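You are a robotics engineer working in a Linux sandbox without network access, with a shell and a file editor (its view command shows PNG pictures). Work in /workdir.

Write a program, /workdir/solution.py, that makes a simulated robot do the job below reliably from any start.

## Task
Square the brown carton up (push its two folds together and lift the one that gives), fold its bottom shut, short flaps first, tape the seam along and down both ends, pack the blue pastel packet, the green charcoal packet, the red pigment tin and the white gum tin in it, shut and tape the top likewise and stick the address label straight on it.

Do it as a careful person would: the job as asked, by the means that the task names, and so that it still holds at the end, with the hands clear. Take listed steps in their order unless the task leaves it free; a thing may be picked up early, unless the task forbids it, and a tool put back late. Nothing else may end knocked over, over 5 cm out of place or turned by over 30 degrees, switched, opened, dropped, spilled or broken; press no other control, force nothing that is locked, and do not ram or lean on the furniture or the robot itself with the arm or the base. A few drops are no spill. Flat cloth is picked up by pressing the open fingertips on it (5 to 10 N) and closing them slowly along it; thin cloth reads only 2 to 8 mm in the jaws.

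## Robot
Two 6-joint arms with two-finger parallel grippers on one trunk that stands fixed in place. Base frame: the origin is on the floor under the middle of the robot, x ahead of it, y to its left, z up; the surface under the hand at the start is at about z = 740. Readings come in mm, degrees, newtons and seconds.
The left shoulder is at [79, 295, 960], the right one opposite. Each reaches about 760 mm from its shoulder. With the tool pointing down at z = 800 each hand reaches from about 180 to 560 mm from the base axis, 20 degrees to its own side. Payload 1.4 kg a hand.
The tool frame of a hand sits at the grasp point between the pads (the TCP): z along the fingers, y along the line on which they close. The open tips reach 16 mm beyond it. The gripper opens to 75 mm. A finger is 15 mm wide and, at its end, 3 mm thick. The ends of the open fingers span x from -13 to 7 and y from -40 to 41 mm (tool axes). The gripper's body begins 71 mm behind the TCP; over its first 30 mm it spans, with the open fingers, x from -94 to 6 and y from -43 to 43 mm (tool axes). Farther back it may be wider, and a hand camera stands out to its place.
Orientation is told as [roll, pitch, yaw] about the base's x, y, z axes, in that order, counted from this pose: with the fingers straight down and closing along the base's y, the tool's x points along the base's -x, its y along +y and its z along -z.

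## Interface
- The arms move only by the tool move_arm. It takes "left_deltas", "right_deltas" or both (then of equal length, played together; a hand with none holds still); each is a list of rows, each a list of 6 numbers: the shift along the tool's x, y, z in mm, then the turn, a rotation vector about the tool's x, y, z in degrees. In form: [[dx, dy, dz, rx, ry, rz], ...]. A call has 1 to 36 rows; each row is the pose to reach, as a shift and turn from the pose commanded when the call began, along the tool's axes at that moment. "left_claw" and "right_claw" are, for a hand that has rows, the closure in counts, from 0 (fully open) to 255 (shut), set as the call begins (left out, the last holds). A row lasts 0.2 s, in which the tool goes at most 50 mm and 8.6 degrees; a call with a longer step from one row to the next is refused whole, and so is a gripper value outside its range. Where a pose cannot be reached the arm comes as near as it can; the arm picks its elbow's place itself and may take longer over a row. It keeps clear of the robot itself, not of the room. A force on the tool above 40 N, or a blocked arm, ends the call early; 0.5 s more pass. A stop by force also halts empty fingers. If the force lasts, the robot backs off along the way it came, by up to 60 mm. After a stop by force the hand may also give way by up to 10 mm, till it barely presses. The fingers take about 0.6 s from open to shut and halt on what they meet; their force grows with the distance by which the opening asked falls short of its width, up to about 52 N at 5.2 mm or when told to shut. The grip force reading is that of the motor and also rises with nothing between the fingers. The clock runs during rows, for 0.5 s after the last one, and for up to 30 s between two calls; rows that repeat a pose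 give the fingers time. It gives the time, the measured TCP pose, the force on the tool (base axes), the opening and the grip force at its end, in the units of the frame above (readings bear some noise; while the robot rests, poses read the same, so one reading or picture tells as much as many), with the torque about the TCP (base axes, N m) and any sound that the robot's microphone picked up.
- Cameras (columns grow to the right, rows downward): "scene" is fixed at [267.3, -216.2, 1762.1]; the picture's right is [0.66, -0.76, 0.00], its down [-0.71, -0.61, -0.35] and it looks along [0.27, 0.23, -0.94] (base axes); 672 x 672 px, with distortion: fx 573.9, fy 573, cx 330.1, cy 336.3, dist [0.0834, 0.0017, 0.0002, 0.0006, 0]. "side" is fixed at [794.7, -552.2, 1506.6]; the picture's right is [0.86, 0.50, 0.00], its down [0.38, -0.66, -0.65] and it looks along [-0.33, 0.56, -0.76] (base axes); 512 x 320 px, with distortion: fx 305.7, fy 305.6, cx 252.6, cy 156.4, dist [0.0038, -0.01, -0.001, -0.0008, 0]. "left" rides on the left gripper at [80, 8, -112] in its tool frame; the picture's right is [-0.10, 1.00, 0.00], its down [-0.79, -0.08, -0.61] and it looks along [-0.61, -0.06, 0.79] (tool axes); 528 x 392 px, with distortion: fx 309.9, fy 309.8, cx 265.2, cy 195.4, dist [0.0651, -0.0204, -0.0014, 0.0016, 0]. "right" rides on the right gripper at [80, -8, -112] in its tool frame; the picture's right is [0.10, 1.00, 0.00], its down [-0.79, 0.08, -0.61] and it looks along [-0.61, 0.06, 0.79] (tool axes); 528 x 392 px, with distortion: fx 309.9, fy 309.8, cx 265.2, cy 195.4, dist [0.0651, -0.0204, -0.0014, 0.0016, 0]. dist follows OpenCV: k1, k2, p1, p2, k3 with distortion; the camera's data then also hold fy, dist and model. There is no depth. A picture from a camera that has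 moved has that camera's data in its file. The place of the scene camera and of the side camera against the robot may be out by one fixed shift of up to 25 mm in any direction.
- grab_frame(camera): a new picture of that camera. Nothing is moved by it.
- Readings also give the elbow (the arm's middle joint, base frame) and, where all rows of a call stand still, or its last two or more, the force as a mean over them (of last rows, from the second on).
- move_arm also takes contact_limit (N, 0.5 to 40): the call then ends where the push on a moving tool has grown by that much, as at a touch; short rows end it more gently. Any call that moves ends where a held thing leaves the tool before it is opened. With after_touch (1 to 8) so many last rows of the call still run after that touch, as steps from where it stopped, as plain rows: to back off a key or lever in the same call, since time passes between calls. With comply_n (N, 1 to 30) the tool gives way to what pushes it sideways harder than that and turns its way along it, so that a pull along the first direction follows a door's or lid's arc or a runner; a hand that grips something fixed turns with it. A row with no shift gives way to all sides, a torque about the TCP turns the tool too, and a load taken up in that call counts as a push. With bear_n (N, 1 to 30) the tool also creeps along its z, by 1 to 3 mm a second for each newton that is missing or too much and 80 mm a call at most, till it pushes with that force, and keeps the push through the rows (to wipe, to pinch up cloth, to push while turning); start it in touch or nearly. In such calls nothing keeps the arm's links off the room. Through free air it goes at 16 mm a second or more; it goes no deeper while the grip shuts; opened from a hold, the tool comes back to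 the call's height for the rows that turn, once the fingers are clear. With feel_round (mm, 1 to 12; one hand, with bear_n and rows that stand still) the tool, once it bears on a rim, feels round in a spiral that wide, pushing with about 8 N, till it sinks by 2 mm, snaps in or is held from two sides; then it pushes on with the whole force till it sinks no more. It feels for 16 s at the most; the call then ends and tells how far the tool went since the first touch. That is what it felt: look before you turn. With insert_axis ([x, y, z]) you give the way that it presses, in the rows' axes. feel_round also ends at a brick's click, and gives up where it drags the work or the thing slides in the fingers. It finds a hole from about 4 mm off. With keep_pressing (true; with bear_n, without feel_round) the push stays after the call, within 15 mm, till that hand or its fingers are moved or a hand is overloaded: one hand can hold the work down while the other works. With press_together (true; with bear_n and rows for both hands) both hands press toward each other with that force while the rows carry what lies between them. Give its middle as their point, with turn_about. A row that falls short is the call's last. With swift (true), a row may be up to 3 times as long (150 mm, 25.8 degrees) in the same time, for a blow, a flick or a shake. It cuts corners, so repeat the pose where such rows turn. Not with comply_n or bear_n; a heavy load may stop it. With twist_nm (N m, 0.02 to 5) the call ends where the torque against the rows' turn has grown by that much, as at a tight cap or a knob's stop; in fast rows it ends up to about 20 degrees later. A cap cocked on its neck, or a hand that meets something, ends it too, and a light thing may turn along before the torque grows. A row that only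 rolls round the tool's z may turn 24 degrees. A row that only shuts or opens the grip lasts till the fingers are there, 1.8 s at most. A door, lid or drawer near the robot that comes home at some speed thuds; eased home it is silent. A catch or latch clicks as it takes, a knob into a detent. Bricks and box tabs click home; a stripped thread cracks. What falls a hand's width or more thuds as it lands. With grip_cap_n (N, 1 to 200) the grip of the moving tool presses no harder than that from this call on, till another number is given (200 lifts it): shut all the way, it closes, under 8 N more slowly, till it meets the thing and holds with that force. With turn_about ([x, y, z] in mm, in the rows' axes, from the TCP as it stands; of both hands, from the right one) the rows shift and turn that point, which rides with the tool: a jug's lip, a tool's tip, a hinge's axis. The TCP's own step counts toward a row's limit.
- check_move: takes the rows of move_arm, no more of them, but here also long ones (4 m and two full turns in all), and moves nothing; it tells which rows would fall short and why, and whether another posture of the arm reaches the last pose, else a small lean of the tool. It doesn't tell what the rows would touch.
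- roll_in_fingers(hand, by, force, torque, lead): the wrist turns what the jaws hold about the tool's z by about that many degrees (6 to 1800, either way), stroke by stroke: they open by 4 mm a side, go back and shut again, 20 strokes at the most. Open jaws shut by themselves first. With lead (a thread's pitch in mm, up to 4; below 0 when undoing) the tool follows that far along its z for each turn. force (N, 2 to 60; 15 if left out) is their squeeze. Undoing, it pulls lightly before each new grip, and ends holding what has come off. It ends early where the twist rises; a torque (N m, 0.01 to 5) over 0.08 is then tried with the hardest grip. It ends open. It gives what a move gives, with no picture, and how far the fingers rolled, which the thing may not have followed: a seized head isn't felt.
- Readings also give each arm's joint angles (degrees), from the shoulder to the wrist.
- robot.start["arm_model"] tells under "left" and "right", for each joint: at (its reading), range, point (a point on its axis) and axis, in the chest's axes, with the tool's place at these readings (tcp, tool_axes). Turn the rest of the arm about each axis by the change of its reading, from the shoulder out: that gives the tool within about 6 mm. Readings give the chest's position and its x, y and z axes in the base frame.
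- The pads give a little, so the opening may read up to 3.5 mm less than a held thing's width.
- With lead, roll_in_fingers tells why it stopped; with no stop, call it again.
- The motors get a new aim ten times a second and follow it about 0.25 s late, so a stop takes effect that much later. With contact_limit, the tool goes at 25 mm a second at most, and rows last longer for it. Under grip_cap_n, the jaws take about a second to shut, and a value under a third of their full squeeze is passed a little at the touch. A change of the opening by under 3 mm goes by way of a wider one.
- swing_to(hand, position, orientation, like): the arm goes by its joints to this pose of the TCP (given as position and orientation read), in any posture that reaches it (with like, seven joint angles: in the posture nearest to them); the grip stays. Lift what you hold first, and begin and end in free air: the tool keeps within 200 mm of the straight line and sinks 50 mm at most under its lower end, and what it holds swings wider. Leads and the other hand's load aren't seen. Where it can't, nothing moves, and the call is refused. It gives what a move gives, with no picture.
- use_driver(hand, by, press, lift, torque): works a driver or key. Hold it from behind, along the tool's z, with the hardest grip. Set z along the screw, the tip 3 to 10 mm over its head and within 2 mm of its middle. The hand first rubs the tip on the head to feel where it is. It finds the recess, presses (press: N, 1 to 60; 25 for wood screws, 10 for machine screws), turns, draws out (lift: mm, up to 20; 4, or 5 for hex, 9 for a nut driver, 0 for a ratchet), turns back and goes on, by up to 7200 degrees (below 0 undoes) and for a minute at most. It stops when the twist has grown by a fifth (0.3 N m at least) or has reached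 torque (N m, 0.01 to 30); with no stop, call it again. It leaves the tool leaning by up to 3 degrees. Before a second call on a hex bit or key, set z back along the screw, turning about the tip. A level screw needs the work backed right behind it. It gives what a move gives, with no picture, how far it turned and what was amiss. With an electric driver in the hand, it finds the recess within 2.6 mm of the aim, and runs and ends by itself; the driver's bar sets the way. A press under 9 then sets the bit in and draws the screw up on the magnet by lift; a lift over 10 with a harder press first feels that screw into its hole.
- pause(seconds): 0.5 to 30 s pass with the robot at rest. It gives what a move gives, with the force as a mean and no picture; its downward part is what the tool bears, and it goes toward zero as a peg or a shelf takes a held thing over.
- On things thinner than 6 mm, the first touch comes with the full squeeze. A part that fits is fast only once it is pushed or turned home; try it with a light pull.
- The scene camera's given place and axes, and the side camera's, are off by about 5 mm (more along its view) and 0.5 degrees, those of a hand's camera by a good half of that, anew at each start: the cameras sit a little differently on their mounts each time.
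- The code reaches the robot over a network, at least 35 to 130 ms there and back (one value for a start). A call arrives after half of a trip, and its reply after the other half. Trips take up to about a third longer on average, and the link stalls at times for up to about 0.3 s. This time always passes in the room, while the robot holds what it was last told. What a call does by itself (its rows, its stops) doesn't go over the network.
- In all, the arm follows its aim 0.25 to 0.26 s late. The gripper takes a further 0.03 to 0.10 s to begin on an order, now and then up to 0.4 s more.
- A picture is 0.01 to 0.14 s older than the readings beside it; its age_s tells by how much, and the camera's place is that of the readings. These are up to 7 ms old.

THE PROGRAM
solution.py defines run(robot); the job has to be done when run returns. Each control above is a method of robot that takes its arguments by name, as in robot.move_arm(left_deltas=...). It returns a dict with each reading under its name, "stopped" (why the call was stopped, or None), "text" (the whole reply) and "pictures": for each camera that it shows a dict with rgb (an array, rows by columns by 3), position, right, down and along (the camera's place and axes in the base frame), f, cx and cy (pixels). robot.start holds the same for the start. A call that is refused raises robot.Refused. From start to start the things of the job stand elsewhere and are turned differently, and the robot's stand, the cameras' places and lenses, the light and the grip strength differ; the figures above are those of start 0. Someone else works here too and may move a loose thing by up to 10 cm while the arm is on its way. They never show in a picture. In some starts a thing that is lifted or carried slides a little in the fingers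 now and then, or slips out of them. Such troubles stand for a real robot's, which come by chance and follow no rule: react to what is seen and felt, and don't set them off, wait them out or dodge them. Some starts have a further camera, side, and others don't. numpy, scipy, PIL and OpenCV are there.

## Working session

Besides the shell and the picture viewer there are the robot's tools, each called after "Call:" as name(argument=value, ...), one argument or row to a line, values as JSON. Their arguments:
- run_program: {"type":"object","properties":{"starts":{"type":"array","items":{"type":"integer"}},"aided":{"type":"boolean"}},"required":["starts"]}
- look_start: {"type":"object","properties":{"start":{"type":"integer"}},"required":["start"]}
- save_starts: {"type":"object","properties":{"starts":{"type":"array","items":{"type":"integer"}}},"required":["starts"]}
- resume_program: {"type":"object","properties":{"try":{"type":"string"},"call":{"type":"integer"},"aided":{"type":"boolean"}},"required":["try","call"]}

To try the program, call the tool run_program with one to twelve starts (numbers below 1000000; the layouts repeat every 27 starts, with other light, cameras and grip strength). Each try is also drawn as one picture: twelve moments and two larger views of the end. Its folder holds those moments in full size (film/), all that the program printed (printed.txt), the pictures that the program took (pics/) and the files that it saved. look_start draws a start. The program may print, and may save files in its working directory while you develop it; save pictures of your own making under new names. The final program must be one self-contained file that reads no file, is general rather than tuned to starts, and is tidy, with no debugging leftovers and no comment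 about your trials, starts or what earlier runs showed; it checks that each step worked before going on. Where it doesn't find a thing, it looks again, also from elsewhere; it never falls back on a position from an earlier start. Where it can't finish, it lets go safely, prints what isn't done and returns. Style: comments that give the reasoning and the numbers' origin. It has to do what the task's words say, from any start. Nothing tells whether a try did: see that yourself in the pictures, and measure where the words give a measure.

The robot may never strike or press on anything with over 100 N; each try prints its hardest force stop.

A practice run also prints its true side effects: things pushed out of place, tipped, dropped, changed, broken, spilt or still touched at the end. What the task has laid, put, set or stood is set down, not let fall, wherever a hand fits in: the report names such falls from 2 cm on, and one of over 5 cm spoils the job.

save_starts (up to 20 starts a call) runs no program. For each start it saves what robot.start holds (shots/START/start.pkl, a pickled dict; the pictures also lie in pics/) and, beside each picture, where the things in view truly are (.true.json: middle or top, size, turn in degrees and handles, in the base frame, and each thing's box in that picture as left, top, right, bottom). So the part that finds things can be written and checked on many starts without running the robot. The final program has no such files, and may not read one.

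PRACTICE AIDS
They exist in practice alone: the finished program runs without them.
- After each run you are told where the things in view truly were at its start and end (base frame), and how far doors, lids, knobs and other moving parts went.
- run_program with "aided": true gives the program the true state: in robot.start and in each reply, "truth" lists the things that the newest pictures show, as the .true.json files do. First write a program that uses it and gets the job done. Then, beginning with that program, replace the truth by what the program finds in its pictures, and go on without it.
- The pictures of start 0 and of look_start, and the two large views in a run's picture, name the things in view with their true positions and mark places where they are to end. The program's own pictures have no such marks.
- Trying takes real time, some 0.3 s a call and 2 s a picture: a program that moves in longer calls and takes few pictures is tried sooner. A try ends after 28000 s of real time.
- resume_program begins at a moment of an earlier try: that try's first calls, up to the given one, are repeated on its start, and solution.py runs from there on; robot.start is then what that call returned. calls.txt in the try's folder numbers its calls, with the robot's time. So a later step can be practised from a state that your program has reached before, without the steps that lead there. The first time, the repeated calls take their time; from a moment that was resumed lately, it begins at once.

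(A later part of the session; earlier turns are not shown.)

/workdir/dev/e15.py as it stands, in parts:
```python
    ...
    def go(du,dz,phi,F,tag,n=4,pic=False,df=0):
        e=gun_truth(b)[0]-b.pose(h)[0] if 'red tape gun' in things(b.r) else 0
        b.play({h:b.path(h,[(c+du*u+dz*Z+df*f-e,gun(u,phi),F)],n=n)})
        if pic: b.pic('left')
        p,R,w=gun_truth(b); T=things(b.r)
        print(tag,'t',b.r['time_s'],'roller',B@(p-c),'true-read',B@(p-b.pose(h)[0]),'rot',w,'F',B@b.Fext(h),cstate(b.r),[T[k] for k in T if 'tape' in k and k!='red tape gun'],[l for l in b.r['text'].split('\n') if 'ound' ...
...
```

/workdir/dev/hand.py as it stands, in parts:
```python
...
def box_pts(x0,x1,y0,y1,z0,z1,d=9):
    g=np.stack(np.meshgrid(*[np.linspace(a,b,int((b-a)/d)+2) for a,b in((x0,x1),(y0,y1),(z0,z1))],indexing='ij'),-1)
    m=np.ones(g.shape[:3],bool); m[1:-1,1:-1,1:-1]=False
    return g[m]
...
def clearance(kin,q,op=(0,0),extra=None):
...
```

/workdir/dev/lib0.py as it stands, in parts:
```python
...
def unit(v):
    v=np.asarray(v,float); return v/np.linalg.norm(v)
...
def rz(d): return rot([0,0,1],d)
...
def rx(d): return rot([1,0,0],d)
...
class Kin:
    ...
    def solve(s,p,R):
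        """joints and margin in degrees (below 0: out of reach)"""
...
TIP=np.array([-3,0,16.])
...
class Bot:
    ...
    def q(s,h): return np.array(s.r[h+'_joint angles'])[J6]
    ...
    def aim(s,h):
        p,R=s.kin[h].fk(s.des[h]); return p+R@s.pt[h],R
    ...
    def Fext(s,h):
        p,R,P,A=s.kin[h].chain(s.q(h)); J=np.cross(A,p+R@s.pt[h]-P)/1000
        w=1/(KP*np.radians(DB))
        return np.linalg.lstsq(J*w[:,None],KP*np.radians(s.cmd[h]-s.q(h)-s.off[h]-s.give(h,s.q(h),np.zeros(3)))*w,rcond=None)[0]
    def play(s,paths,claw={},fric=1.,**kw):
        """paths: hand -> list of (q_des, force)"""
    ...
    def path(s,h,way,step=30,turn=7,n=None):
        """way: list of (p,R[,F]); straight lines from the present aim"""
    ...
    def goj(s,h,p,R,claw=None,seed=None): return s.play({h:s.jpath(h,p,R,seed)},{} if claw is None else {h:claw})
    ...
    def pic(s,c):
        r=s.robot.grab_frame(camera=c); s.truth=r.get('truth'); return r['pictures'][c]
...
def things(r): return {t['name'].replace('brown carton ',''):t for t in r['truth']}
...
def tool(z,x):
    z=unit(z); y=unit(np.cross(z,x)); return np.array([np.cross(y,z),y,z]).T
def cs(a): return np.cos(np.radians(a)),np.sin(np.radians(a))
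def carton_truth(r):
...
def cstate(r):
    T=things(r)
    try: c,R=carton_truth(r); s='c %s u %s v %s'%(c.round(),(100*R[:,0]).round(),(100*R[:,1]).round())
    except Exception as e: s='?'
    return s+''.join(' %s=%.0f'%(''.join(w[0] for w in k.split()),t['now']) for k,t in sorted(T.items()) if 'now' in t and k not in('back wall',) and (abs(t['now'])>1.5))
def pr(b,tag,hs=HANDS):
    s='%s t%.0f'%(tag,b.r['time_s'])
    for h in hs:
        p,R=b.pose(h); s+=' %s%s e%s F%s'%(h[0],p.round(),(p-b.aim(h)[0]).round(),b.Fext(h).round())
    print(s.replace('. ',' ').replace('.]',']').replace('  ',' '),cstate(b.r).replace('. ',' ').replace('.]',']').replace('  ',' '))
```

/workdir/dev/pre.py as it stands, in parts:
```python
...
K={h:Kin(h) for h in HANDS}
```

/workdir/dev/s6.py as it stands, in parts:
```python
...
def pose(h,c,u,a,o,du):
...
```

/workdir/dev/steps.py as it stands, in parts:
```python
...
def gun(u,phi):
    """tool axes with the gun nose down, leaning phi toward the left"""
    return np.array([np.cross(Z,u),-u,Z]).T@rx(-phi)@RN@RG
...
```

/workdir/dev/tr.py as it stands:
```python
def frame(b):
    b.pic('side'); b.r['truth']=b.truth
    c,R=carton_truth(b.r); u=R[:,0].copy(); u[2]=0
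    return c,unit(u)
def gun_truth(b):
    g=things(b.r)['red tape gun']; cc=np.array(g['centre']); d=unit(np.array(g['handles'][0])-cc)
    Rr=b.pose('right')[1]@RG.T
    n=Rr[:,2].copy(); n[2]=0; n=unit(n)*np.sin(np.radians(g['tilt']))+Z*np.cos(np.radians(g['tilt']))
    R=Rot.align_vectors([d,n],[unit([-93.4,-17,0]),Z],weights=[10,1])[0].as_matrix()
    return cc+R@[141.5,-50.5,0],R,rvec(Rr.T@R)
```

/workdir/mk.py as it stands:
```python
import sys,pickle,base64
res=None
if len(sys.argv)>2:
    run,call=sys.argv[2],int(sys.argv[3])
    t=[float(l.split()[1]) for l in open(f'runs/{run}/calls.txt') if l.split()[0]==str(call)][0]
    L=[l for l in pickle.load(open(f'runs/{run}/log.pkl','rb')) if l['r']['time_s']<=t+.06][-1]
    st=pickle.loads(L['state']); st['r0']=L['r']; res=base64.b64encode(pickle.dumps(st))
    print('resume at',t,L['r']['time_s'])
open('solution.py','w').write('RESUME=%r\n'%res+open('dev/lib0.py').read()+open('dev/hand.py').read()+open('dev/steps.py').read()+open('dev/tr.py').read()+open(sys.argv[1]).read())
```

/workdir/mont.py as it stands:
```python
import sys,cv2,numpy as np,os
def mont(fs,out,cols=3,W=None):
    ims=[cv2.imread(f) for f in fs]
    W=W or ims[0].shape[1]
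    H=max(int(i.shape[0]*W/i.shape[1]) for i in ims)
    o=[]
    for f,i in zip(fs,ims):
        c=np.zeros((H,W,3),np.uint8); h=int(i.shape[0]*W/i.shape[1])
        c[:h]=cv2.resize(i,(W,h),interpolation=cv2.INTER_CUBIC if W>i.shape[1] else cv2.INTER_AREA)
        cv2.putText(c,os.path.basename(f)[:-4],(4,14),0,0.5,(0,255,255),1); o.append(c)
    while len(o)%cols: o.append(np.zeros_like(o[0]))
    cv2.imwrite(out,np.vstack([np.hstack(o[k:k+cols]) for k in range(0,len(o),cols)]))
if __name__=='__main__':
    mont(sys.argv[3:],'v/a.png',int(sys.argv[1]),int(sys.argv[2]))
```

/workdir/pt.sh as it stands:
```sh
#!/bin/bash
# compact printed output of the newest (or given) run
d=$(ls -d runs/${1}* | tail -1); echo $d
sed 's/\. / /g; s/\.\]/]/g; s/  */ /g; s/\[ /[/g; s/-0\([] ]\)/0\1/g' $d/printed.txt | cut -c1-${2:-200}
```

View /workdir/v/a.png

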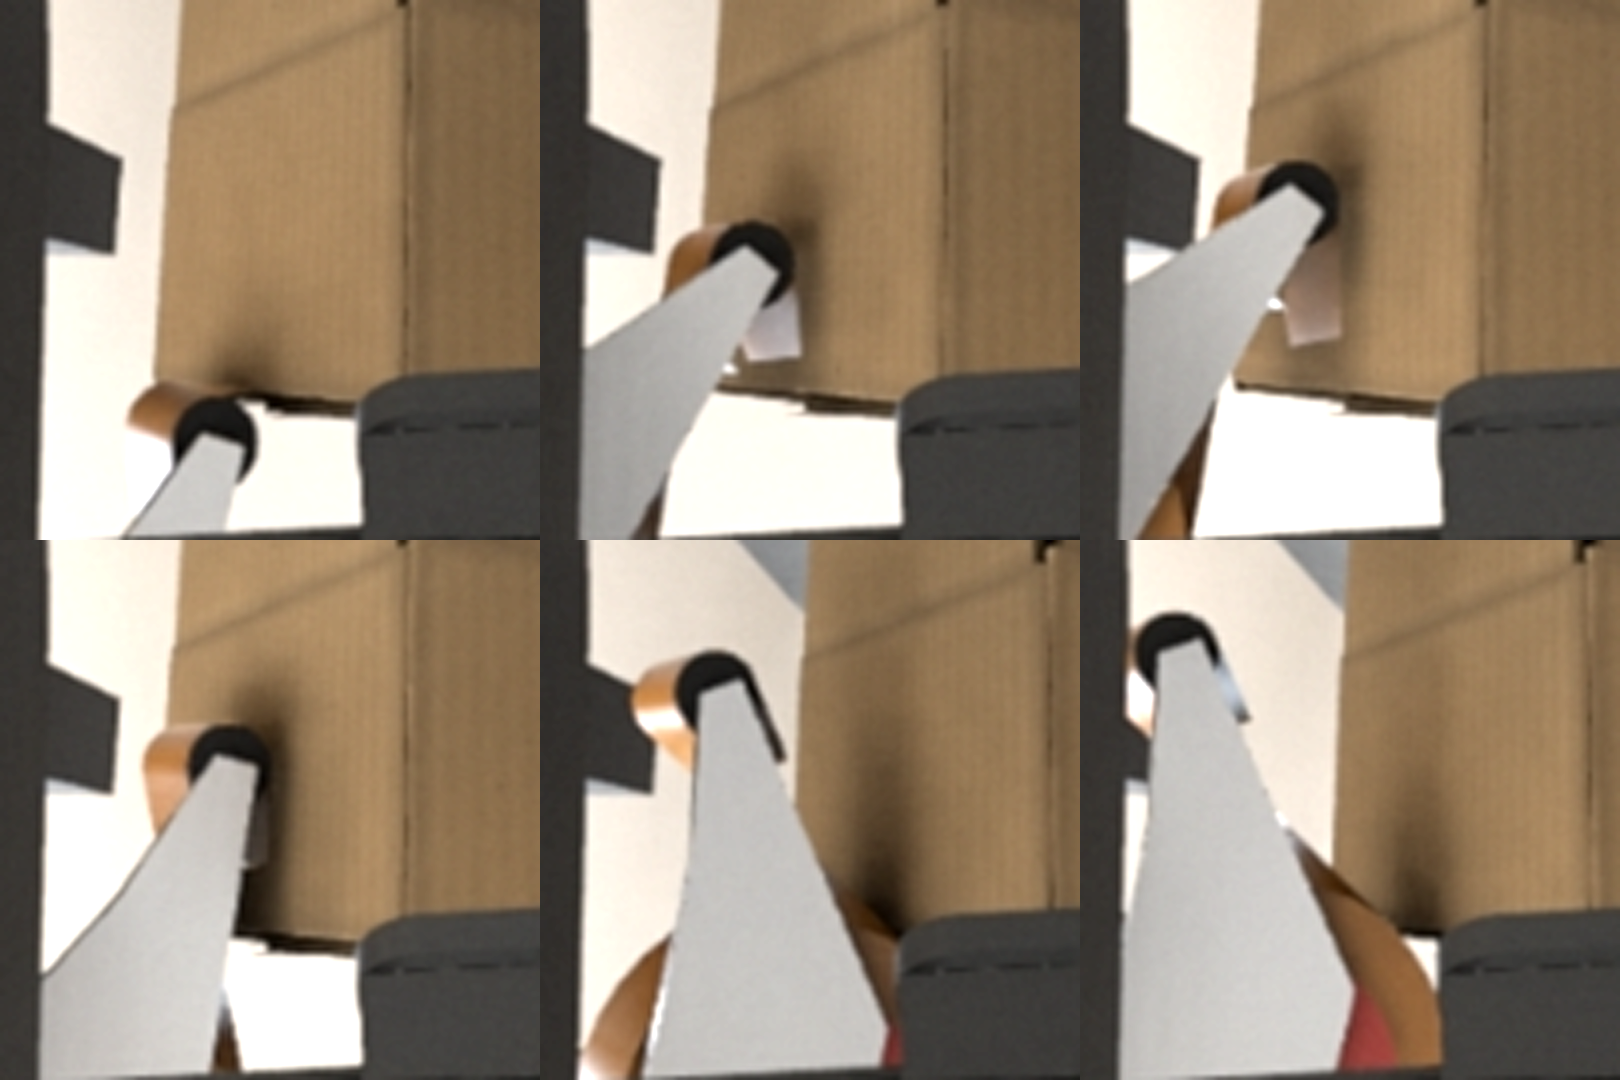

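```bash
cd /workdir; cat >> dev/tr.py <<'E'
CAM={'left':(np.array([80,8,-112.]),np.array([[-.10,1,0],[-.79,-.08,-.61],[-.61,-.06,.79]]).T),'right':(np.array([80,-8,-112.]),np.array([[.10,1,0],[-.79,.08,-.61],[-.61,.06,.79]]).T)}
def view(b,h,eye,at,up=10):
    """put the camera at eye, looking at the point at; the roll is free"""
    t,C=CAM[h]; U,_,V=np.linalg.svd(C); C=U@V@rx(up); best=None
    for a in range(0,360,10):
        R=tool(np.array(at)-eye,rz(a)@X+.01*Z)@C.T; p=eye-R@t; q,m=b.kin[h].solve(p,R); s=min(m,15)-.02*np.abs(q-b.des[h]).sum()
        if best is None or s>best[0]: best=(s,m,p,R)
    if best[1]<0: print('view margin',best[1])
    b.goj(h,best[2]+best[3]@b.pt[h],best[3]); return b.pic(h)
E
cat > dev/e16.py <<'E'
def main(b):
    c,u=frame(b); f=np.cross(Z,u); h='right'; B=np.array([u,f,Z])
    b.go(h,c-180*u+100*Z,gun(u,10)); b.go(h,np.array([450,-300,990.]),gun(rz(-30)@u,0))
    b.pic('side')
    view(b,'left',c-230*u+170*Z+60*f,c-70*u+40*Z)
    view(b,'left',c-100*u+260*Z+30*f,c+0*u+50*Z)
    view(b,'left',c-60*u+200*Z+30*f,c+100*u+50*Z)
E
python3 mk.py dev/e16.py 029_start6 161
```

```text
resume at 237.9 237.7
```

Call:
resume_program(
  try="029_start6",
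  call=161,
  aided=true,
)

```text
start 6: the program ran to its end; ended at 255 s after 10 calls; force stops 0; side effects: parcel gun is still touched; picture: runs/030_start6/film.png
truly, at the start (base frame, mm): brown carton middle [455.0, -65.0, 742.0], turned -90.0 degrees; blue pastel packet middle [427.0, 185.0, 752.0], turned 106.0 degrees; brown carton inside top [410.0, -65.0, 828.0], turned -90.0 degrees; green charcoal packet middle [335.0, 150.0, 751.0], turned -94.0 degrees; red pigment tin middle [531.0, 276.0, 761.0], turned -90.0 degrees; white gum tin middle [603.0, 266.0, 758.0], turned -108.0 degrees; address label middle [620.0, 155.0, 815.0], turned -90.0 degrees; brown carton left bottom flap middle [365.0, -30.0, 749.0], turned to 0.0 degrees (shut 90.0, open 0.0); brown carton front bottom flap middle [361.0, -65.0, 742.0], turned to 0.0 degrees (shut 90.0, open 0.0); brown carton back bottom flap middle [361.0, -235.0, 752.0], turned to 0.0 degrees (shut 90.0, open 0.0); brown carton left wall middle [455.0, -30.0, 749.0], turned to 2.0 degrees (shut 90.0, open 0.0); brown carton right bottom flap middle [365.0, -270.0, 745.0], turned to -0.0 degrees (shut 90.0, open 0.0); brown carton back wall middle [455.0, -235.0, 752.0], turned to 178.0 degrees (shut 90.0, open 0.0); label feeder middle [646.0, 155.0, 777.0], turned -90.0 degrees; brown carton right wall middle [455.0, -270.0, 745.0], turned to 2.0 degrees (shut 90.0, open 0.0); brown carton left top flap middle [545.0, -30.0, 749.0], turned to 0.0 degrees (shut 90.0, open 0.0)
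truly, at the end (base frame, mm): brown carton middle [431.0, -167.0, 876.0], turned -32.0 degrees; blue pastel packet middle [427.0, 185.0, 752.0], turned 106.0 degrees; brown carton inside top [477.0, -94.0, 921.0], turned -32.0 degrees; green charcoal packet middle [335.0, 150.0, 751.0], turned -94.0 degrees; red pigment tin middle [531.0, 276.0, 761.0], turned -90.0 degrees; white gum tin middle [603.0, 266.0, 758.0], turned -108.0 degrees; address label middle [620.0, 155.0, 815.0], turned -90.0 degrees; brown carton back bottom flap middle [498.0, -55.0, 928.0], turned to 89.1 degrees (shut 90.0, open 0.0); red tape gun middle [471.0, -343.0, 1124.0], turned 23.0 degrees; brown carton right bottom flap middle [542.0, -136.0, 917.0], turned to 98.6 degrees (shut 90.0, open 0.0); brown carton front bottom flap middle [454.0, -131.0, 927.0], turned to 90.6 degrees (shut 90.0, open 0.0); brown carton back wall middle [521.0, -19.0, 876.0], turned to 89.1 degrees (shut 90.0, open 0.0); brown carton left bottom flap middle [409.0, -50.0, 917.0], turned to 97.9 degrees (shut 90.0, open 0.0); brown carton left wall middle [373.0, -28.0, 876.0], turned to 90.9 degrees (shut 90.0, open 0.0); brown carton back top flap middle [520.0, -19.0, 783.0], turned to 0.9 degrees (shut 90.0, open 0.0); brown carton front top flap middle [431.0, -167.0, 783.0], turned to 1.3 degrees (shut 90.0, open 0.0)
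truly, parts that move: brown carton left bottom flap turns from 90 (shut) to 0 (open) degrees: 0 at the start, 0 to 98.1 on the way, 97.9 at the end; brown carton front bottom flap turns from 90 (shut) to 0 (open) degrees: 0 at the start, 0 to 90.6 on the way, 90.6 at the end; brown carton back bottom flap turns from 90 (shut) to 0 (open) degrees: 0 at the start, 0 to 89.1 on the way, 89.1 at the end; brown carton left wall turns from 90 (shut) to 0 (open) degrees: 2 at the start, 2 to 90.9 on the way, 90.9 at the end; brown carton right bottom flap turns from 90 (shut) to 0 (open) degrees: -0 at the start, -0 to 98.7 on the way, 98.6 at the end; brown carton back wall turns from 90 (shut) to 0 (open) degrees: 178 at the start, 89.1 to 178 on the way, 89.1 at the end; brown carton right wall turns from 90 (shut) to 0 (open) degrees: 2 at the start, 2 to 90.9 on the way, 90.9 at the end; brown carton left top flap turns from 90 (shut) to 0 (open) degrees: 0 at the start, 0 to 0.7 on the way, 0.7 at the end
```

```bash
cd /workdir; ./pt.sh 030 250; p=runs/030_start6/pics; python3 mont.py 2 780 $p/*_left.png $(ls $p/*_side.png | tail -1) 
```

```text
runs/030_start6
```

View /workdir/v/a.png

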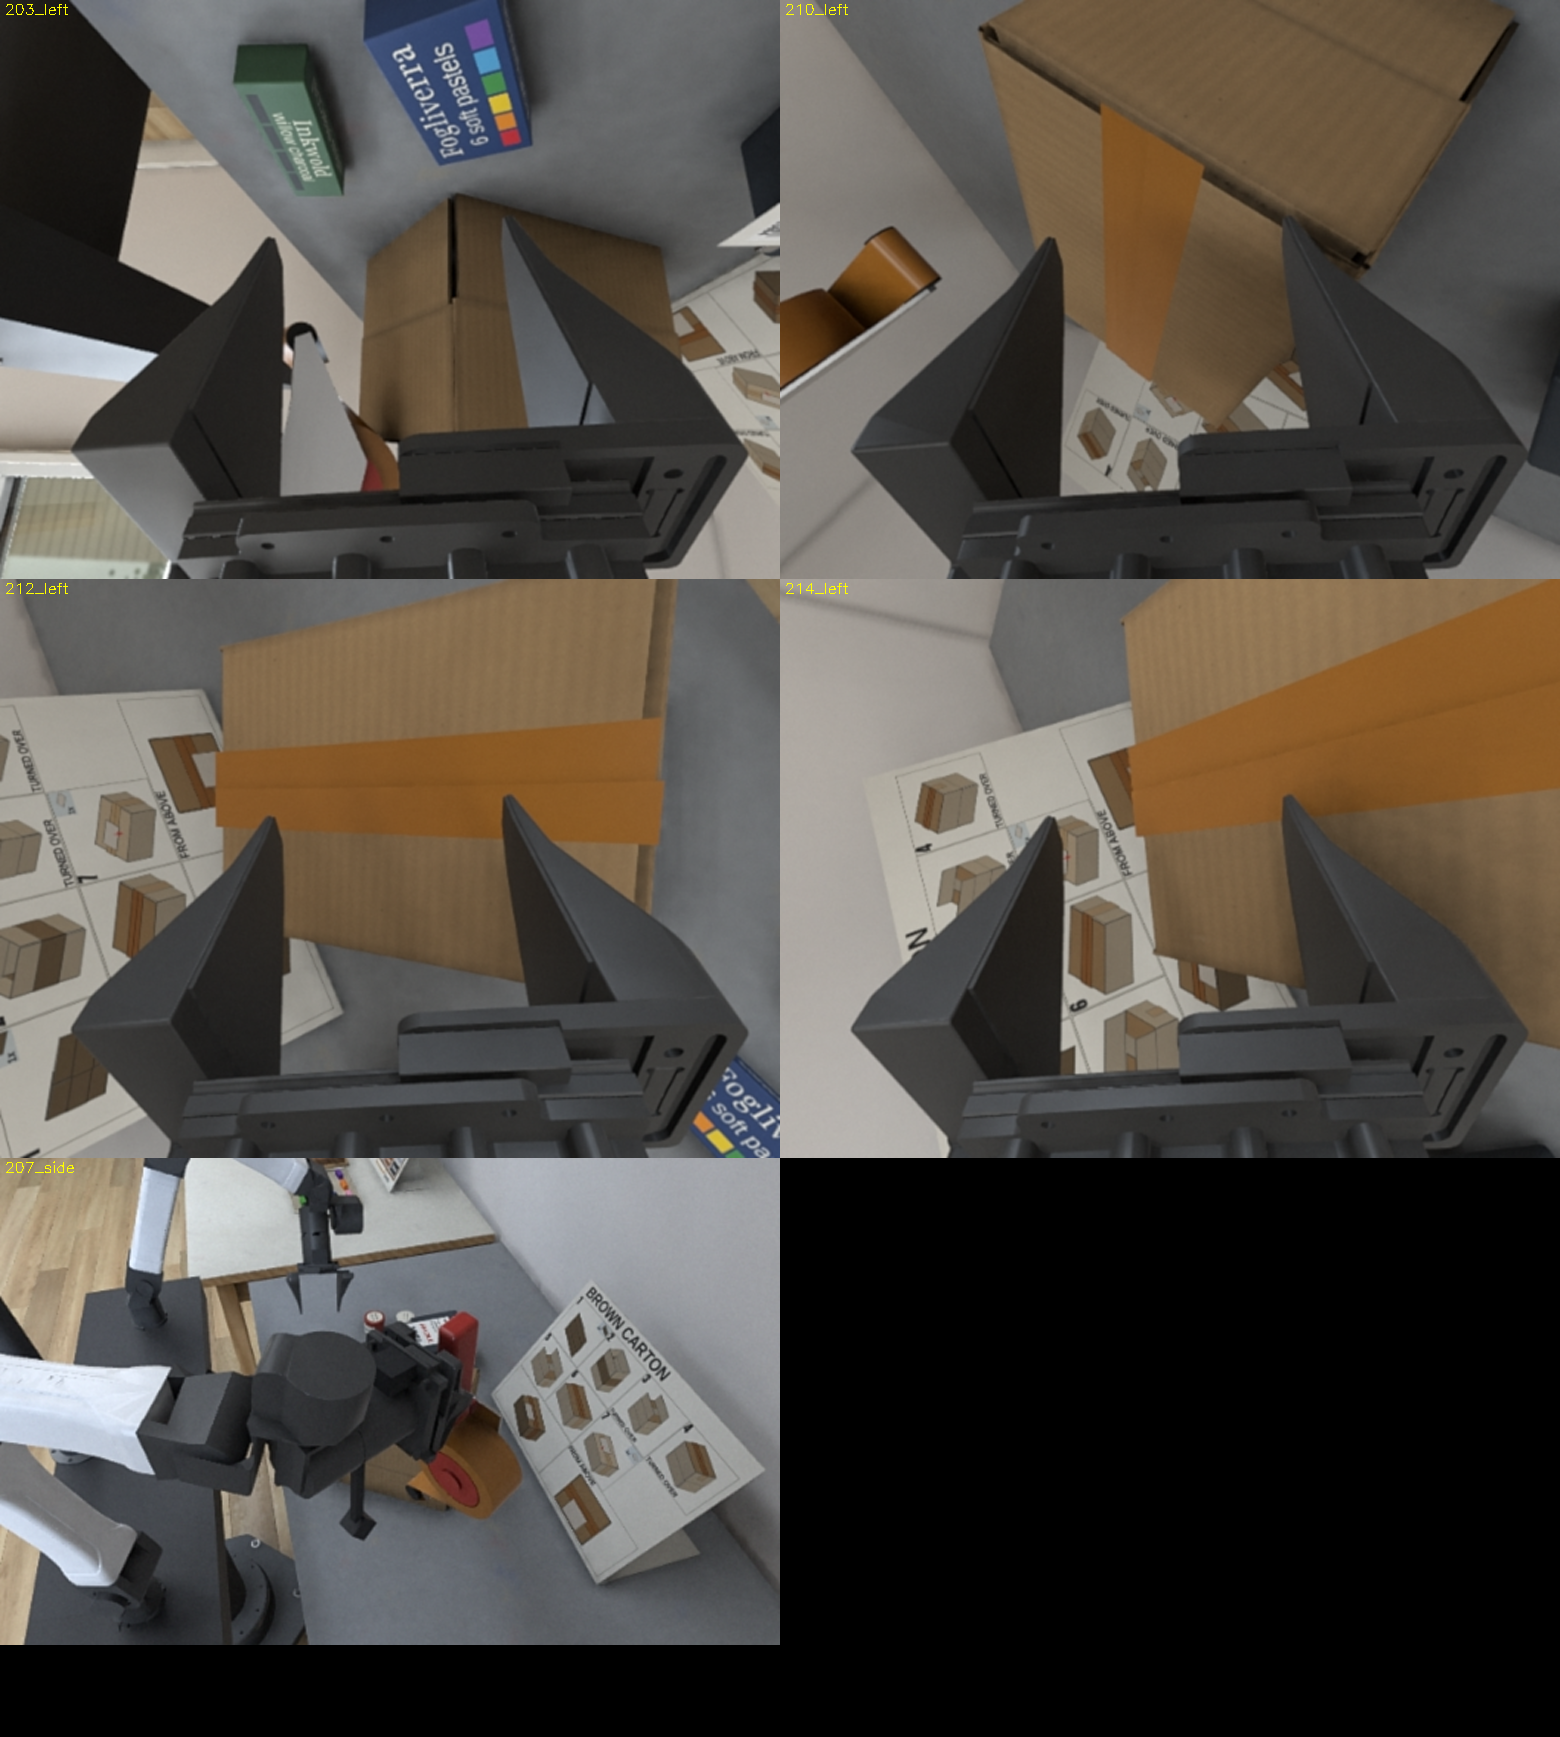

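```bash
cd /workdir; grep -n "22[4-9]\.\|23[0-3]\." runs/029_start6/calls.txt | tr '\n' ';'; cat >> dev/tr.py <<'E'
def gungo(b,du,dz,phi,F,tag,n=4,pic=None,df=0,cu=None):
    h='right'
    if cu is None: c,R=carton_truth(b.r); u=unit(R[:,0]*[1,1,0])
    else: c,u=cu
    f=np.cross(Z,u); B=np.array([u,f,Z])
    e=gun_truth(b)[0]-b.pose(h)[0] if 'red tape gun' in things(b.r) else 0
    b.play({h:b.path(h,[(c+du*u+dz*Z+df*f-e,gun(u,phi),np.array(F)@B)],n=n)}); heard=b.r.get('heard')
    if pic: b.pic(pic)
    p,R,w=gun_truth(b); c,_=carton_truth(b.r)
    print(tag,'t',b.r['time_s'],'roller',B@(p-c),'true-read',B@(p-b.pose(h)[0]),'F',B@b.Fext(h),cstate(b.r)[:50],heard)
E
cat > dev/e17.py <<'E'
def main(b):
    c,u=frame(b)
    for dz in(35,30,25,20,15,10,5,0): gungo(b,-130,dz+6,68,[0,0,0],'push',n=3,pic='left' if dz in(20,0) else None)
    gungo(b,-150,0,68,[0,0,0],'away',pic='left')
E
python3 mk.py dev/e17.py 029_start6 $(awk '$2==227.8{print $1; exit}' runs/029_start6/calls.txt)
```

```text
144:144 224.0 s move_arm;145:145 224.1 s grab_frame;146:146 226.1 s move_arm;147:147 226.3 s grab_frame;148:148 227.8 s move_arm;149:149 227.9 s grab_frame;150:150 229.4 s move_arm;151:151 229.6 s grab_frame;152:152 231.1 s move_arm;153:153 231.3 s grab_frame;154:154 232.8 s move_arm;155:155 232.9 s grab_frame;resume at 227.8 227.8
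```

Call:
resume_program(
  try="029_start6",
  call=148,
  aided=true,
)

```text
start 6: the program ran to its end; ended at 240 s after 13 calls; force stops 0; side effects: parcel gun is still touched; picture: runs/031_start6/film.png
truly, at the start (base frame, mm): brown carton middle [455.0, -65.0, 742.0], turned -90.0 degrees; blue pastel packet middle [427.0, 185.0, 752.0], turned 106.0 degrees; brown carton inside top [410.0, -65.0, 828.0], turned -90.0 degrees; green charcoal packet middle [335.0, 150.0, 751.0], turned -94.0 degrees; red pigment tin middle [531.0, 276.0, 761.0], turned -90.0 degrees; white gum tin middle [603.0, 266.0, 758.0], turned -108.0 degrees; address label middle [620.0, 155.0, 815.0], turned -90.0 degrees; brown carton left bottom flap middle [365.0, -30.0, 749.0], turned to 0.0 degrees (shut 90.0, open 0.0); brown carton front bottom flap middle [361.0, -65.0, 742.0], turned to 0.0 degrees (shut 90.0, open 0.0); brown carton back bottom flap middle [361.0, -235.0, 752.0], turned to 0.0 degrees (shut 90.0, open 0.0); brown carton left wall middle [455.0, -30.0, 749.0], turned to 2.0 degrees (shut 90.0, open 0.0); brown carton right bottom flap middle [365.0, -270.0, 745.0], turned to -0.0 degrees (shut 90.0, open 0.0); brown carton back wall middle [455.0, -235.0, 752.0], turned to 178.0 degrees (shut 90.0, open 0.0); label feeder middle [646.0, 155.0, 777.0], turned -90.0 degrees; brown carton right wall middle [455.0, -270.0, 745.0], turned to 2.0 degrees (shut 90.0, open 0.0); brown carton left top flap middle [545.0, -30.0, 749.0], turned to 0.0 degrees (shut 90.0, open 0.0)
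truly, at the end (base frame, mm): brown carton middle [411.0, -151.0, 876.0], turned -35.0 degrees; blue pastel packet middle [427.0, 185.0, 752.0], turned 106.0 degrees; brown carton inside top [461.0, -80.0, 921.0], turned -35.0 degrees; green charcoal packet middle [335.0, 150.0, 751.0], turned -94.0 degrees; red pigment tin middle [531.0, 276.0, 761.0], turned -90.0 degrees; white gum tin middle [603.0, 266.0, 758.0], turned -108.0 degrees; address label middle [620.0, 155.0, 815.0], turned -90.0 degrees; red tape gun middle [238.0, 57.0, 970.0], turned -29.0 degrees; brown carton left wall middle [360.0, -9.0, 876.0], turned to 90.9 degrees (shut 90.0, open 0.0); brown carton left bottom flap middle [395.0, -33.0, 917.0], turned to 97.9 degrees (shut 90.0, open 0.0); brown carton left top flap middle [360.0, -9.0, 787.0], turned to 0.7 degrees (shut 90.0, open 0.0); brown carton back wall middle [508.0, -7.0, 876.0], turned to 89.1 degrees (shut 90.0, open 0.0); label feeder middle [646.0, 155.0, 777.0], turned -90.0 degrees; brown carton back top flap middle [508.0, -8.0, 783.0], turned to 1.4 degrees (shut 90.0, open 0.0); brown carton back bottom flap middle [484.0, -42.0, 928.0], turned to 89.0 degrees (shut 90.0, open 0.0); brown carton front bottom flap middle [436.0, -115.0, 927.0], turned to 90.6 degrees (shut 90.0, open 0.0)
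truly, parts that move: brown carton left bottom flap turns from 90 (shut) to 0 (open) degrees: 0 at the start, 0 to 98.1 on the way, 97.9 at the end; brown carton front bottom flap turns from 90 (shut) to 0 (open) degrees: 0 at the start, 0 to 90.6 on the way, 90.6 at the end; brown carton back bottom flap turns from 90 (shut) to 0 (open) degrees: 0 at the start, 0 to 89.1 on the way, 89 at the end; brown carton left wall turns from 90 (shut) to 0 (open) degrees: 2 at the start, 2 to 90.9 on the way, 90.9 at the end; brown carton right bottom flap turns from 90 (shut) to 0 (open) degrees: -0 at the start, -0 to 98.7 on the way, 98.7 at the end; brown carton back wall turns from 90 (shut) to 0 (open) degrees: 178 at the start, 89.1 to 178 on the way, 89.1 at the end; brown carton right wall turns from 90 (shut) to 0 (open) degrees: 2 at the start, 2 to 90.9 on the way, 90.9 at the end; brown carton left top flap turns from 90 (shut) to 0 (open) degrees: 0 at the start, 0 to 0.7 on the way, 0.7 at the end
push t 229.2 roller [-135.1   -5.1   32.5] true-read [-1.9 22.1  6.8] F [ 0.  -0.   1.9] c [450. -71. 876.] u [ 81. -58.  -0.] v [  -0.     None
push t 230.5 roller [-137.     1.8   32.4] true-read [-3.5 22.2  5.5] F [ 2.9  3.  -0.2] c [450. -71. 876.] u [ 81. -58.  -0.] v [  -0.     None
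push t 231.8 roller [-136.7    1.    28.4] true-read [-3.1 22.   5.7] F [2.6 2.7 0. ] c [452. -72. 876.] u [ 82. -57.  -0.] v [  -0.     None
push t 233.3 roller [-135.6    2.    24.5] true-read [-1.5 21.1  8. ] F [2.  2.  0.3] c [454. -74. 876.] u [ 82. -57.  -0.] v [  -0.     None
push t 234.7 roller [-135.9    1.9   17.5] true-read [-1.9 20.7  7.6] F [ 2.5  2.5 -0.1] c [454. -74. 876.] u [ 82. -57.  -0.] v [  -0.     None
push t 236.0 roller [-136.6    2.4   13.5] true-read [-2.5 20.9  7.8] F [ 2.5  2.5 -0.2] c [455. -75. 876.] u [ 82. -57.  -0.] v [  -0.     None
push t 237.3 roller [-136.5    2.     7.5] true-read [-2.  20.8  7.2] F [ 2.2  2.2 -0. ] c [458. -77. 876.] u [ 82. -57.  -0.] v [  -0.     None
push t 238.6 roller [-137.4    3.4    0.4] true-read [-2.9 22.1  5.8] F [ 2.5  2.3 -0.1] c [459. -78. 876.] u [ 82. -57.  -0.] v [  -0.     None
away t 240.2 roller [-145.    -0.2   -1.2] true-read [ 1.9 22.2  8.4] F [-2.7 -2.2  1.6] c [460. -79. 876.] u [ 82. -57.  -0.] v [  -0.     None
```

```bash
cd /workdir; ./pt.sh 031 250; p=runs/031_start6/pics; python3 mont.py 3 528 $(ls $p/*_left.png | tail -3) 
```

```text
runs/031_start6
push t 229.2 roller [-135.1 -5.1 32.5] true-read [-1.9 22.1 6.8] F [0 0 1.9] c [450 -71 876] u [81 -58 0] v [0 None
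push t 230.5 roller [-137 1.8 32.4] true-read [-3.5 22.2 5.5] F [2.9 3 -0.2] c [450 -71 876] u [81 -58 0] v [0 None
push t 231.8 roller [-136.7 1 28.4] true-read [-3.1 22 5.7] F [2.6 2.7 0 ] c [452 -72 876] u [82 -57 0] v [0 None
push t 233.3 roller [-135.6 2 24.5] true-read [-1.5 21.1 8 ] F [2 2 0.3] c [454 -74 876] u [82 -57 0] v [0 None
push t 234.7 roller [-135.9 1.9 17.5] true-read [-1.9 20.7 7.6] F [2.5 2.5 -0.1] c [454 -74 876] u [82 -57 0] v [0 None
push t 236.0 roller [-136.6 2.4 13.5] true-read [-2.5 20.9 7.8] F [2.5 2.5 -0.2] c [455 -75 876] u [82 -57 0] v [0 None
push t 237.3 roller [-136.5 2 7.5] true-read [-2 20.8 7.2] F [2.2 2.2 0 ] c [458 -77 876] u [82 -57 0] v [0 None
push t 238.6 roller [-137.4 3.4 0.4] true-read [-2.9 22.1 5.8] F [2.5 2.3 -0.1] c [459 -78 876] u [82 -57 0] v [0 None
away t 240.2 roller [-145 -0.2 -1.2] true-read [1.9 22.2 8.4] F [-2.7 -2.2 1.6] c [460 -79 876] u [82 -57 0] v [0 None
```

View /workdir/v/a.png

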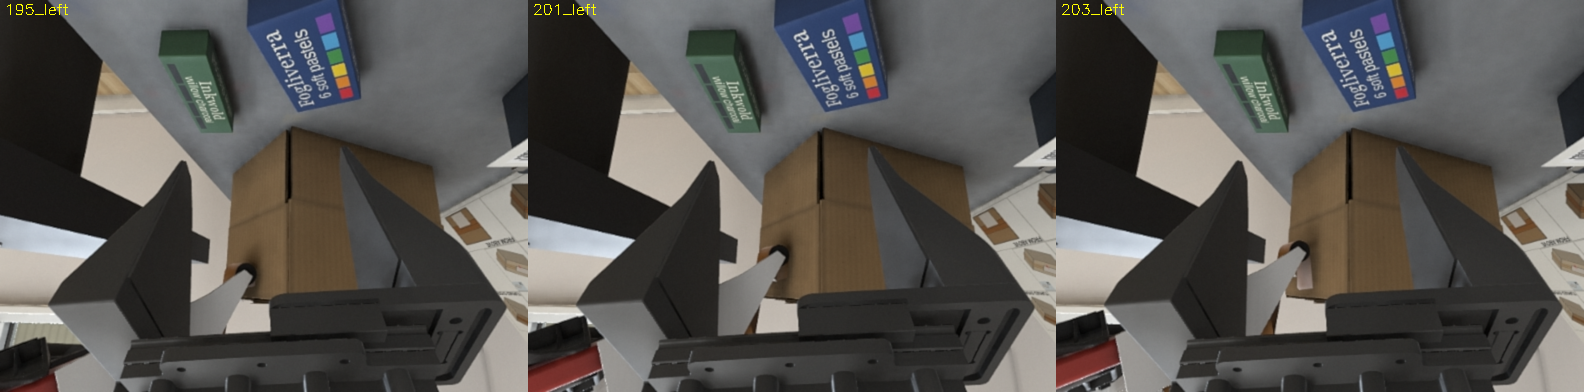

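```bash
cd /workdir
cat dev/pre.py; cat >> dev/hand.py <<'E'
def gun_pts():
    ring=lambda x,y,r,z0,z1:[[x+r*np.cos(a),y+r*np.sin(a),z] for a in np.arange(0,6.28,9/r) for z in np.linspace(z0,z1,6)]
    return np.vstack([ring(0,0,12,-28,26),ring(-107,60.5,54,-28,26),box_pts(-296,-168,21.5,45.5,-15,15),box_pts(-170,-10,0,30,-29,-26),box_pts(-14,-10,20,27,-28,26)])
E
cat > dev/s7.py <<'E'
exec(open('dev/pre.py').read())
GP=(gun_pts()-PG)@RG
def rq(c,u,du,dz,phi):
    R=gun(u,phi); return K['right'].solve(c+du*u+dz*Z-R@(RG.T@-PG),R)
for cx,cy,yaw,cz in((446,-68,54,876),(390,-110,15,876),(365,-70,45,876),(390,-110,30,876),(365,-70,45,794),(390,-110,30,794),(400,-60,0,876),(400,-60,0,794)):
    c=np.array([cx,cy,cz*1.]); f=rz(yaw)@X; u=np.cross(f,Z)
    RQ=[rq(c,u,-135.5,dz,phi) for dz,phi in((40,65),(0,65))]
    res=[]
    for a in(-60,-20,20):
      for bb in(0,50):
        for lean in(15,30,45,60):
          for az in range(-60,91,30):
            for tw in(-60,0,60):
                d=rz(az)@u; z=-np.cos(np.radians(lean))*Z+np.sin(np.radians(lean))*d
                R=tool(z,rz(tw)@-d); q,m=K['left'].solve(c+a*u+bb*f+52*Z-R@TIP,R)
                if m>4: res.append((min(clearance(K,{'left':q,'right':r[0]},(0,0),GP) for r in RQ[:1]),m,a,bb,lean,az,tw))
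    res.sort(reverse=True)
    print((cx,cy,yaw,cz),'right margin',[round(r[1]) for r in RQ],len(res)); [print('   ',np.array(r)) for r in res[:4]]
E
time python3 dev/s7.py
```

```text
import sys,pickle,json,itertools; sys.path.insert(0,'/workdir/dev')
RESUME=None
for f_ in('lib0','hand','steps'): exec(open('/workdir/dev/%s.py'%f_).read())
K={h:Kin(h) for h in HANDS}
(446, -68, 54, 876) right margin [38, 28] 238
    [ 54.2  30.4 -60.   50.   60.  -60.   60. ]
    [ 52.8  10.4  20.   50.   60.  -60.   60. ]
    [ 50.5  27.8 -20.   50.   60.  -60.   60. ]
    [ 49.3  31.7 -60.   50.   60.  -60.    0. ]
(390, -110, 15, 876) right margin [16, 16] 223
    [  7.1  56.8 -20.    0.   60.   30.    0. ]
    [  3.8  55.9 -60.   50.   60.   60.    0. ]
    [  2.1  57.6 -60.    0.   45.   30.  -60. ]
    [  1.4  20.8 -60.    0.   45.   60.   60. ]
(365, -70, 45, 876) right margin [27, 27] 294
    [ 25.5  26.4  20.   50.   60.  -60.   60. ]
    [ 23.3  29.3 -20.   50.   60.  -60.   60. ]
    [ 22.7  59.8 -60.   50.   45.  -30.    0. ]
    [ 22.   28.8 -60.   50.   60.  -60.   60. ]
(390, -110, 30, 876) right margin [23, 23] 248
    [ 20.7  39.2 -60.   50.   60.  -30.    0. ]
    [ 20.4  52.2 -60.   50.   45.  -30.    0. ]
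    [ 18.3  36.  -60.    0.   60.   60.    0. ]
    [ 17.  41. -20.  50.  60. -30.   0.]
(365, -70, 45, 794) right margin [27, 19] 329
    [ 26.4  29.6 -60.   50.   60.  -60.    0. ]
    [ 25.6  28.8 -60.   50.   60.  -60.   60. ]
    [ 25.   45.3 -20.   50.   60.  -30.    0. ]
    [ 24.2  45.2 -60.   50.   45.  -60.    0. ]
(390, -110, 30, 794) right margin [23, 23] 304
    [ 35.7  41.  -20.   50.   60.  -30.    0. ]
    [ 33.5  37.2 -20.    0.   30.   30.   60. ]
    [ 32.7  43.  -20.   50.   30.   30.   60. ]
    [ 31.6  16.9 -20.    0.   30.  -30.  -60. ]
(400, -60, 0, 876) right margin [-17, -14] 249
    [34.7 61.  20.   0.  45.  60.   0. ]
    [ 30.9  52.7 -20.    0.   45.   90.    0. ]
    [ 30.   70.3 -20.    0.   45.   60.    0. ]
    [26.6 63.3 20.   0.  45.  30.   0. ]
(400, -60, 0, 794) right margin [-12, -11] 293
    [ 48.9  52.7 -20.    0.   45.   90.    0. ]
    [46.3 69.5 20.   0.  45.  60.   0. ]
    [ 42.4  50.4 -20.    0.   45.   90.  -60. ]
    [ 42.3  59.3 -20.    0.   30.   60.    0. ]
real	0m7.689s
user	0m7.710s
sys	0m0.069s
```

```bash
cd /workdir; cat > dev/s7.py <<'E'
exec(open('dev/pre.py').read())
GP=(gun_pts()-PG)@RG
def rq(c,u,du,dz,phi):
    R=gun(u,phi); return K['right'].solve(c+du*u+dz*Z-R@(RG.T@-PG),R)
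for cx,cy,yaw,cz in((446,-68,54,876),(365,-70,45,876),(365,-70,45,794),(400,-70,55,876),(400,-70,55,794),(400,-100,45,876),(400,-100,45,794),(390,-110,30,876)):
    c=np.array([cx,cy,cz*1.]); f=rz(yaw)@X; u=np.cross(f,Z)
    RQ=[rq(c,u,*x) for x in((-30,65,0),(-75,65,20),(-110,65,45),(-135,60,65),(-136,0,75),(-140,0,35))]
    res=[]
    for a in(-60,-20,20):
      for bb in(55,):
        for lean in(30,45,60):
          for az in range(-105,-29,15):
            for tw in(-90,-60,-30,0,30,60,90):
                d=rz(az)@u; z=-np.cos(np.radians(lean))*Z+np.sin(np.radians(lean))*d
                R=tool(z,rz(tw)@-d); q,m=K['left'].solve(c+a*u+bb*f+52*Z-R@TIP,R)
                if m>4:
                    cl=[clearance(K,{'left':q,'right':r[0]},(0,0),GP) for r in RQ]
                    res.append((min(cl),m,a,bb,lean,az,tw,*cl))
    res.sort(reverse=True)
    print((cx,cy,yaw,cz),'right margin',[round(r[1]) for r in RQ],[round(rq(c,u,*x)[1]) for x in((160,10,-30),(135,10,-30),(135,70,-20),(100,65,0))],len(res)); [print('   ',np.array(r).round()) for r in res[:4]]
E
time python3 dev/s7.py
```

```text
(446, -68, 54, 876) right margin [54, 52, 43, 40, 16, 36] [10, 21, 18, 39] 157
    [ 37.  11.  20.  55.  60. -60.  30.  37.  60.  75.  55.  45.  71.]
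    [ 34.  40.  20.  55.  60. -45.  30.  34.  43.  58.  45.  51.  56.]
    [ 33.   9.  20.  55.  60. -60.  60.  33.  61.  69.  60.  46.  74.]
    [ 31.  10.  20.  55.  60. -60.  90.  31.  60.  59.  62.  46.  61.]
(365, -70, 45, 876) right margin [48, 48, 39, 27, 25, 41] [26, 27, 32, 49] 171
    [ 17.  47. -60.  55.  60. -30.  30.  32.  22.  23.  26.  17.  25.]
    [ 16.  34. -60.  55.  60. -45.  90.  32.  20.  27.  22.  16.  21.]
    [ 16.  34. -60.  55.  60. -45.  60.  33.  21.  36.  22.  16.  30.]
    [ 16.  35. -60.  55.  60. -45.  30.  32.  23.  37.  21.  16.  43.]
(365, -70, 45, 794) right margin [31, 31, 38, 27, 12, 33] [26, 27, 32, 42] 192
    [ 23.  35. -60.  55.  60. -45.  30.  32.  23.  37.  24.  37.  43.]
    [ 22.  29. -60.  55.  60. -60.   0.  32.  23.  25.  22.  36.  27.]
    [ 22.  29. -60.  55.  60. -60.  60.  32.  23.  38.  22.  37.  52.]
    [ 21.  29. -60.  55.  60. -60.  30.  32.  26.  41.  21.  37.  53.]
(400, -70, 55, 876) right margin [55, 47, 41, 38, 17, 33] [21, 22, 26, 38] 190
    [ 37.  33.  20.  55.  60. -60.  30.  37.  60.  83.  74.  67.  83.]
    [ 35.  19.  20.  55.  45. -60.  30.  35.  39.  73.  66.  62.  74.]
    [ 34.  43.  20.  55.  60. -45.  30.  34.  43.  58.  55.  65.  56.]
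    [ 33.  33.  20.  55.  60. -60.  60.  33.  61.  69.  71.  68.  74.]
(400, -70, 55, 794) right margin [38, 30, 27, 22, -2, 22] [21, 22, 26, 38] 218
    [ 38.  12.  20.  55.  60. -75.  30.  38.  70.  91.  70.  83.  88.]
    [ 37.  33.  20.  55.  60. -60.  30.  37.  60.  83.  70.  83.  83.]
    [ 35.   5.  20.  55.  45. -75.  60.  35.  51.  82.  67.  80.  80.]
    [ 35.   8.  20.  55.  60. -75.  60.  35.  71.  96.  72.  82.  93.]
(400, -100, 45, 876) right margin [51, 47, 45, 32, 21, 37] [23, 25, 29, 43] 141
    [ 27.  36.  20.  55.  60. -45.  60.  30.  48.  30.  27.  30.  42.]
    [ 26.   9. -60.  55.  60. -75.   0.  32.  26.  32.  31.  29.  39.]
    [ 26.  29. -60.  55.  60. -60.  30.  32.  26.  41.  30.  37.  53.]
    [ 26.  50. -60.  55.  45. -45.  30.  31.  26.  28.  28.  40.  30.]
(400, -100, 45, 794) right margin [34, 30, 32, 27, 5, 27] [23, 25, 29, 43] 165
    [ 31.  38.  20.  55.  60. -45.  30.  34.  43.  55.  31.  65.  56.]
    [ 30.  38.  20.  55.  60. -45.  60.  30.  48.  30.  32.  50.  42.]
    [ 29.  13.  20.  55.  60. -60.  90.  31.  60.  59.  29.  57.  60.]
    [ 28.  13.  20.  55.  60. -60.  60.  33.  61.  60.  28.  57.  58.]
(390, -110, 30, 876) right margin [48, 52, 33, 23, 21, 35] [30, 32, 37, 53] 83
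    [  2.  36. -60.  55.  60. -30.  90.  30.  19.   7.   2.   3.   2.]
    [  1.  36. -60.  55.  60. -30.  60.  32.  19.   6.   1.  18.   3.]
    [  1.  37. -60.  55.  60. -30.  30.  32.  22.   1.  13.  19.  10.]
    [ -5.  30. -60.  55.  60. -45.   0.  32.  11.  -5.  -0.  21.  12.]
real	0m25.372s
user	0m25.498s
sys	0m0.036s
```

```bash
cd /workdir; cat > dev/e18.py <<'E'
def main(b):
    c,u=frame(b); f=np.cross(Z,u); h='left'
    d=rz(-55)@u; R=tool(-cs(55)[0]*Z+cs(55)[1]*d,rz(30)@-d); P=c+15*u+55*f+52*Z
    p,R0=b.aim(h); GP=(gun_pts()-PG)@RG
    L=b.path(h,[(p+20*Z-20*u,R0),(p+45*Z-55*u+40*f,R0),(c-100*u+140*f+100*Z,R),(P+45*f+45*Z,R),(P+20*Z,R)])
    print([round(clearance(b.kin,{'left':q,'right':b.q('right')},(0,0),GP)) for q,_ in L])
    b.play({h:L},{h:255}); b.play({h:b.path(h,[(P,R,-12*Z)],n=4)}); pr(b,'held'); b.pic('left'); b.pic('side')
    cu=(c,u)
    gungo(b,-75,65,20,[0,0,-5],'top4',n=6,cu=cu)
    gungo(b,-105,65,45,[0,0,-4],'top5',n=6,cu=cu)
    gungo(b,-140,68,60,[0,0,0],'off',n=6,cu=cu)
    gungo(b,-143,35,70,[0,0,0],'down1',cu=cu)
    gungo(b,-136,35,70,[0,0,0],'touch',cu=cu)
    for F,dz in((1,30),(2,25),(3,20),(4,15),(5,10),(5,0)): gungo(b,-136,dz,70,[F,0,0],'F%d'%F)
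    for phi in(62,55,48,42,36,30):
        gungo(b,-136,0,phi,[2,0,0],'phi%d'%phi)
        if b.r.get('heard')=='snap': break
    gungo(b,-170,0,50,[0,0,0],'away'); b.pic('side')
    b.go(h,P+30*Z+30*f); b.go(h,c-100*u+160*f+100*Z,claw=0)
    b.go('right',c-180*u+100*Z,gun(u,10)); b.go('right',np.array([420,-330,990.]),gun(rz(-30)@u,0))
    view(b,'left',c-300*u+130*Z+60*f,c-120*u+20*Z)
E
python3 mk.py dev/e18.py 028_start6 137
```

```text
resume at 212.6 212.2
```

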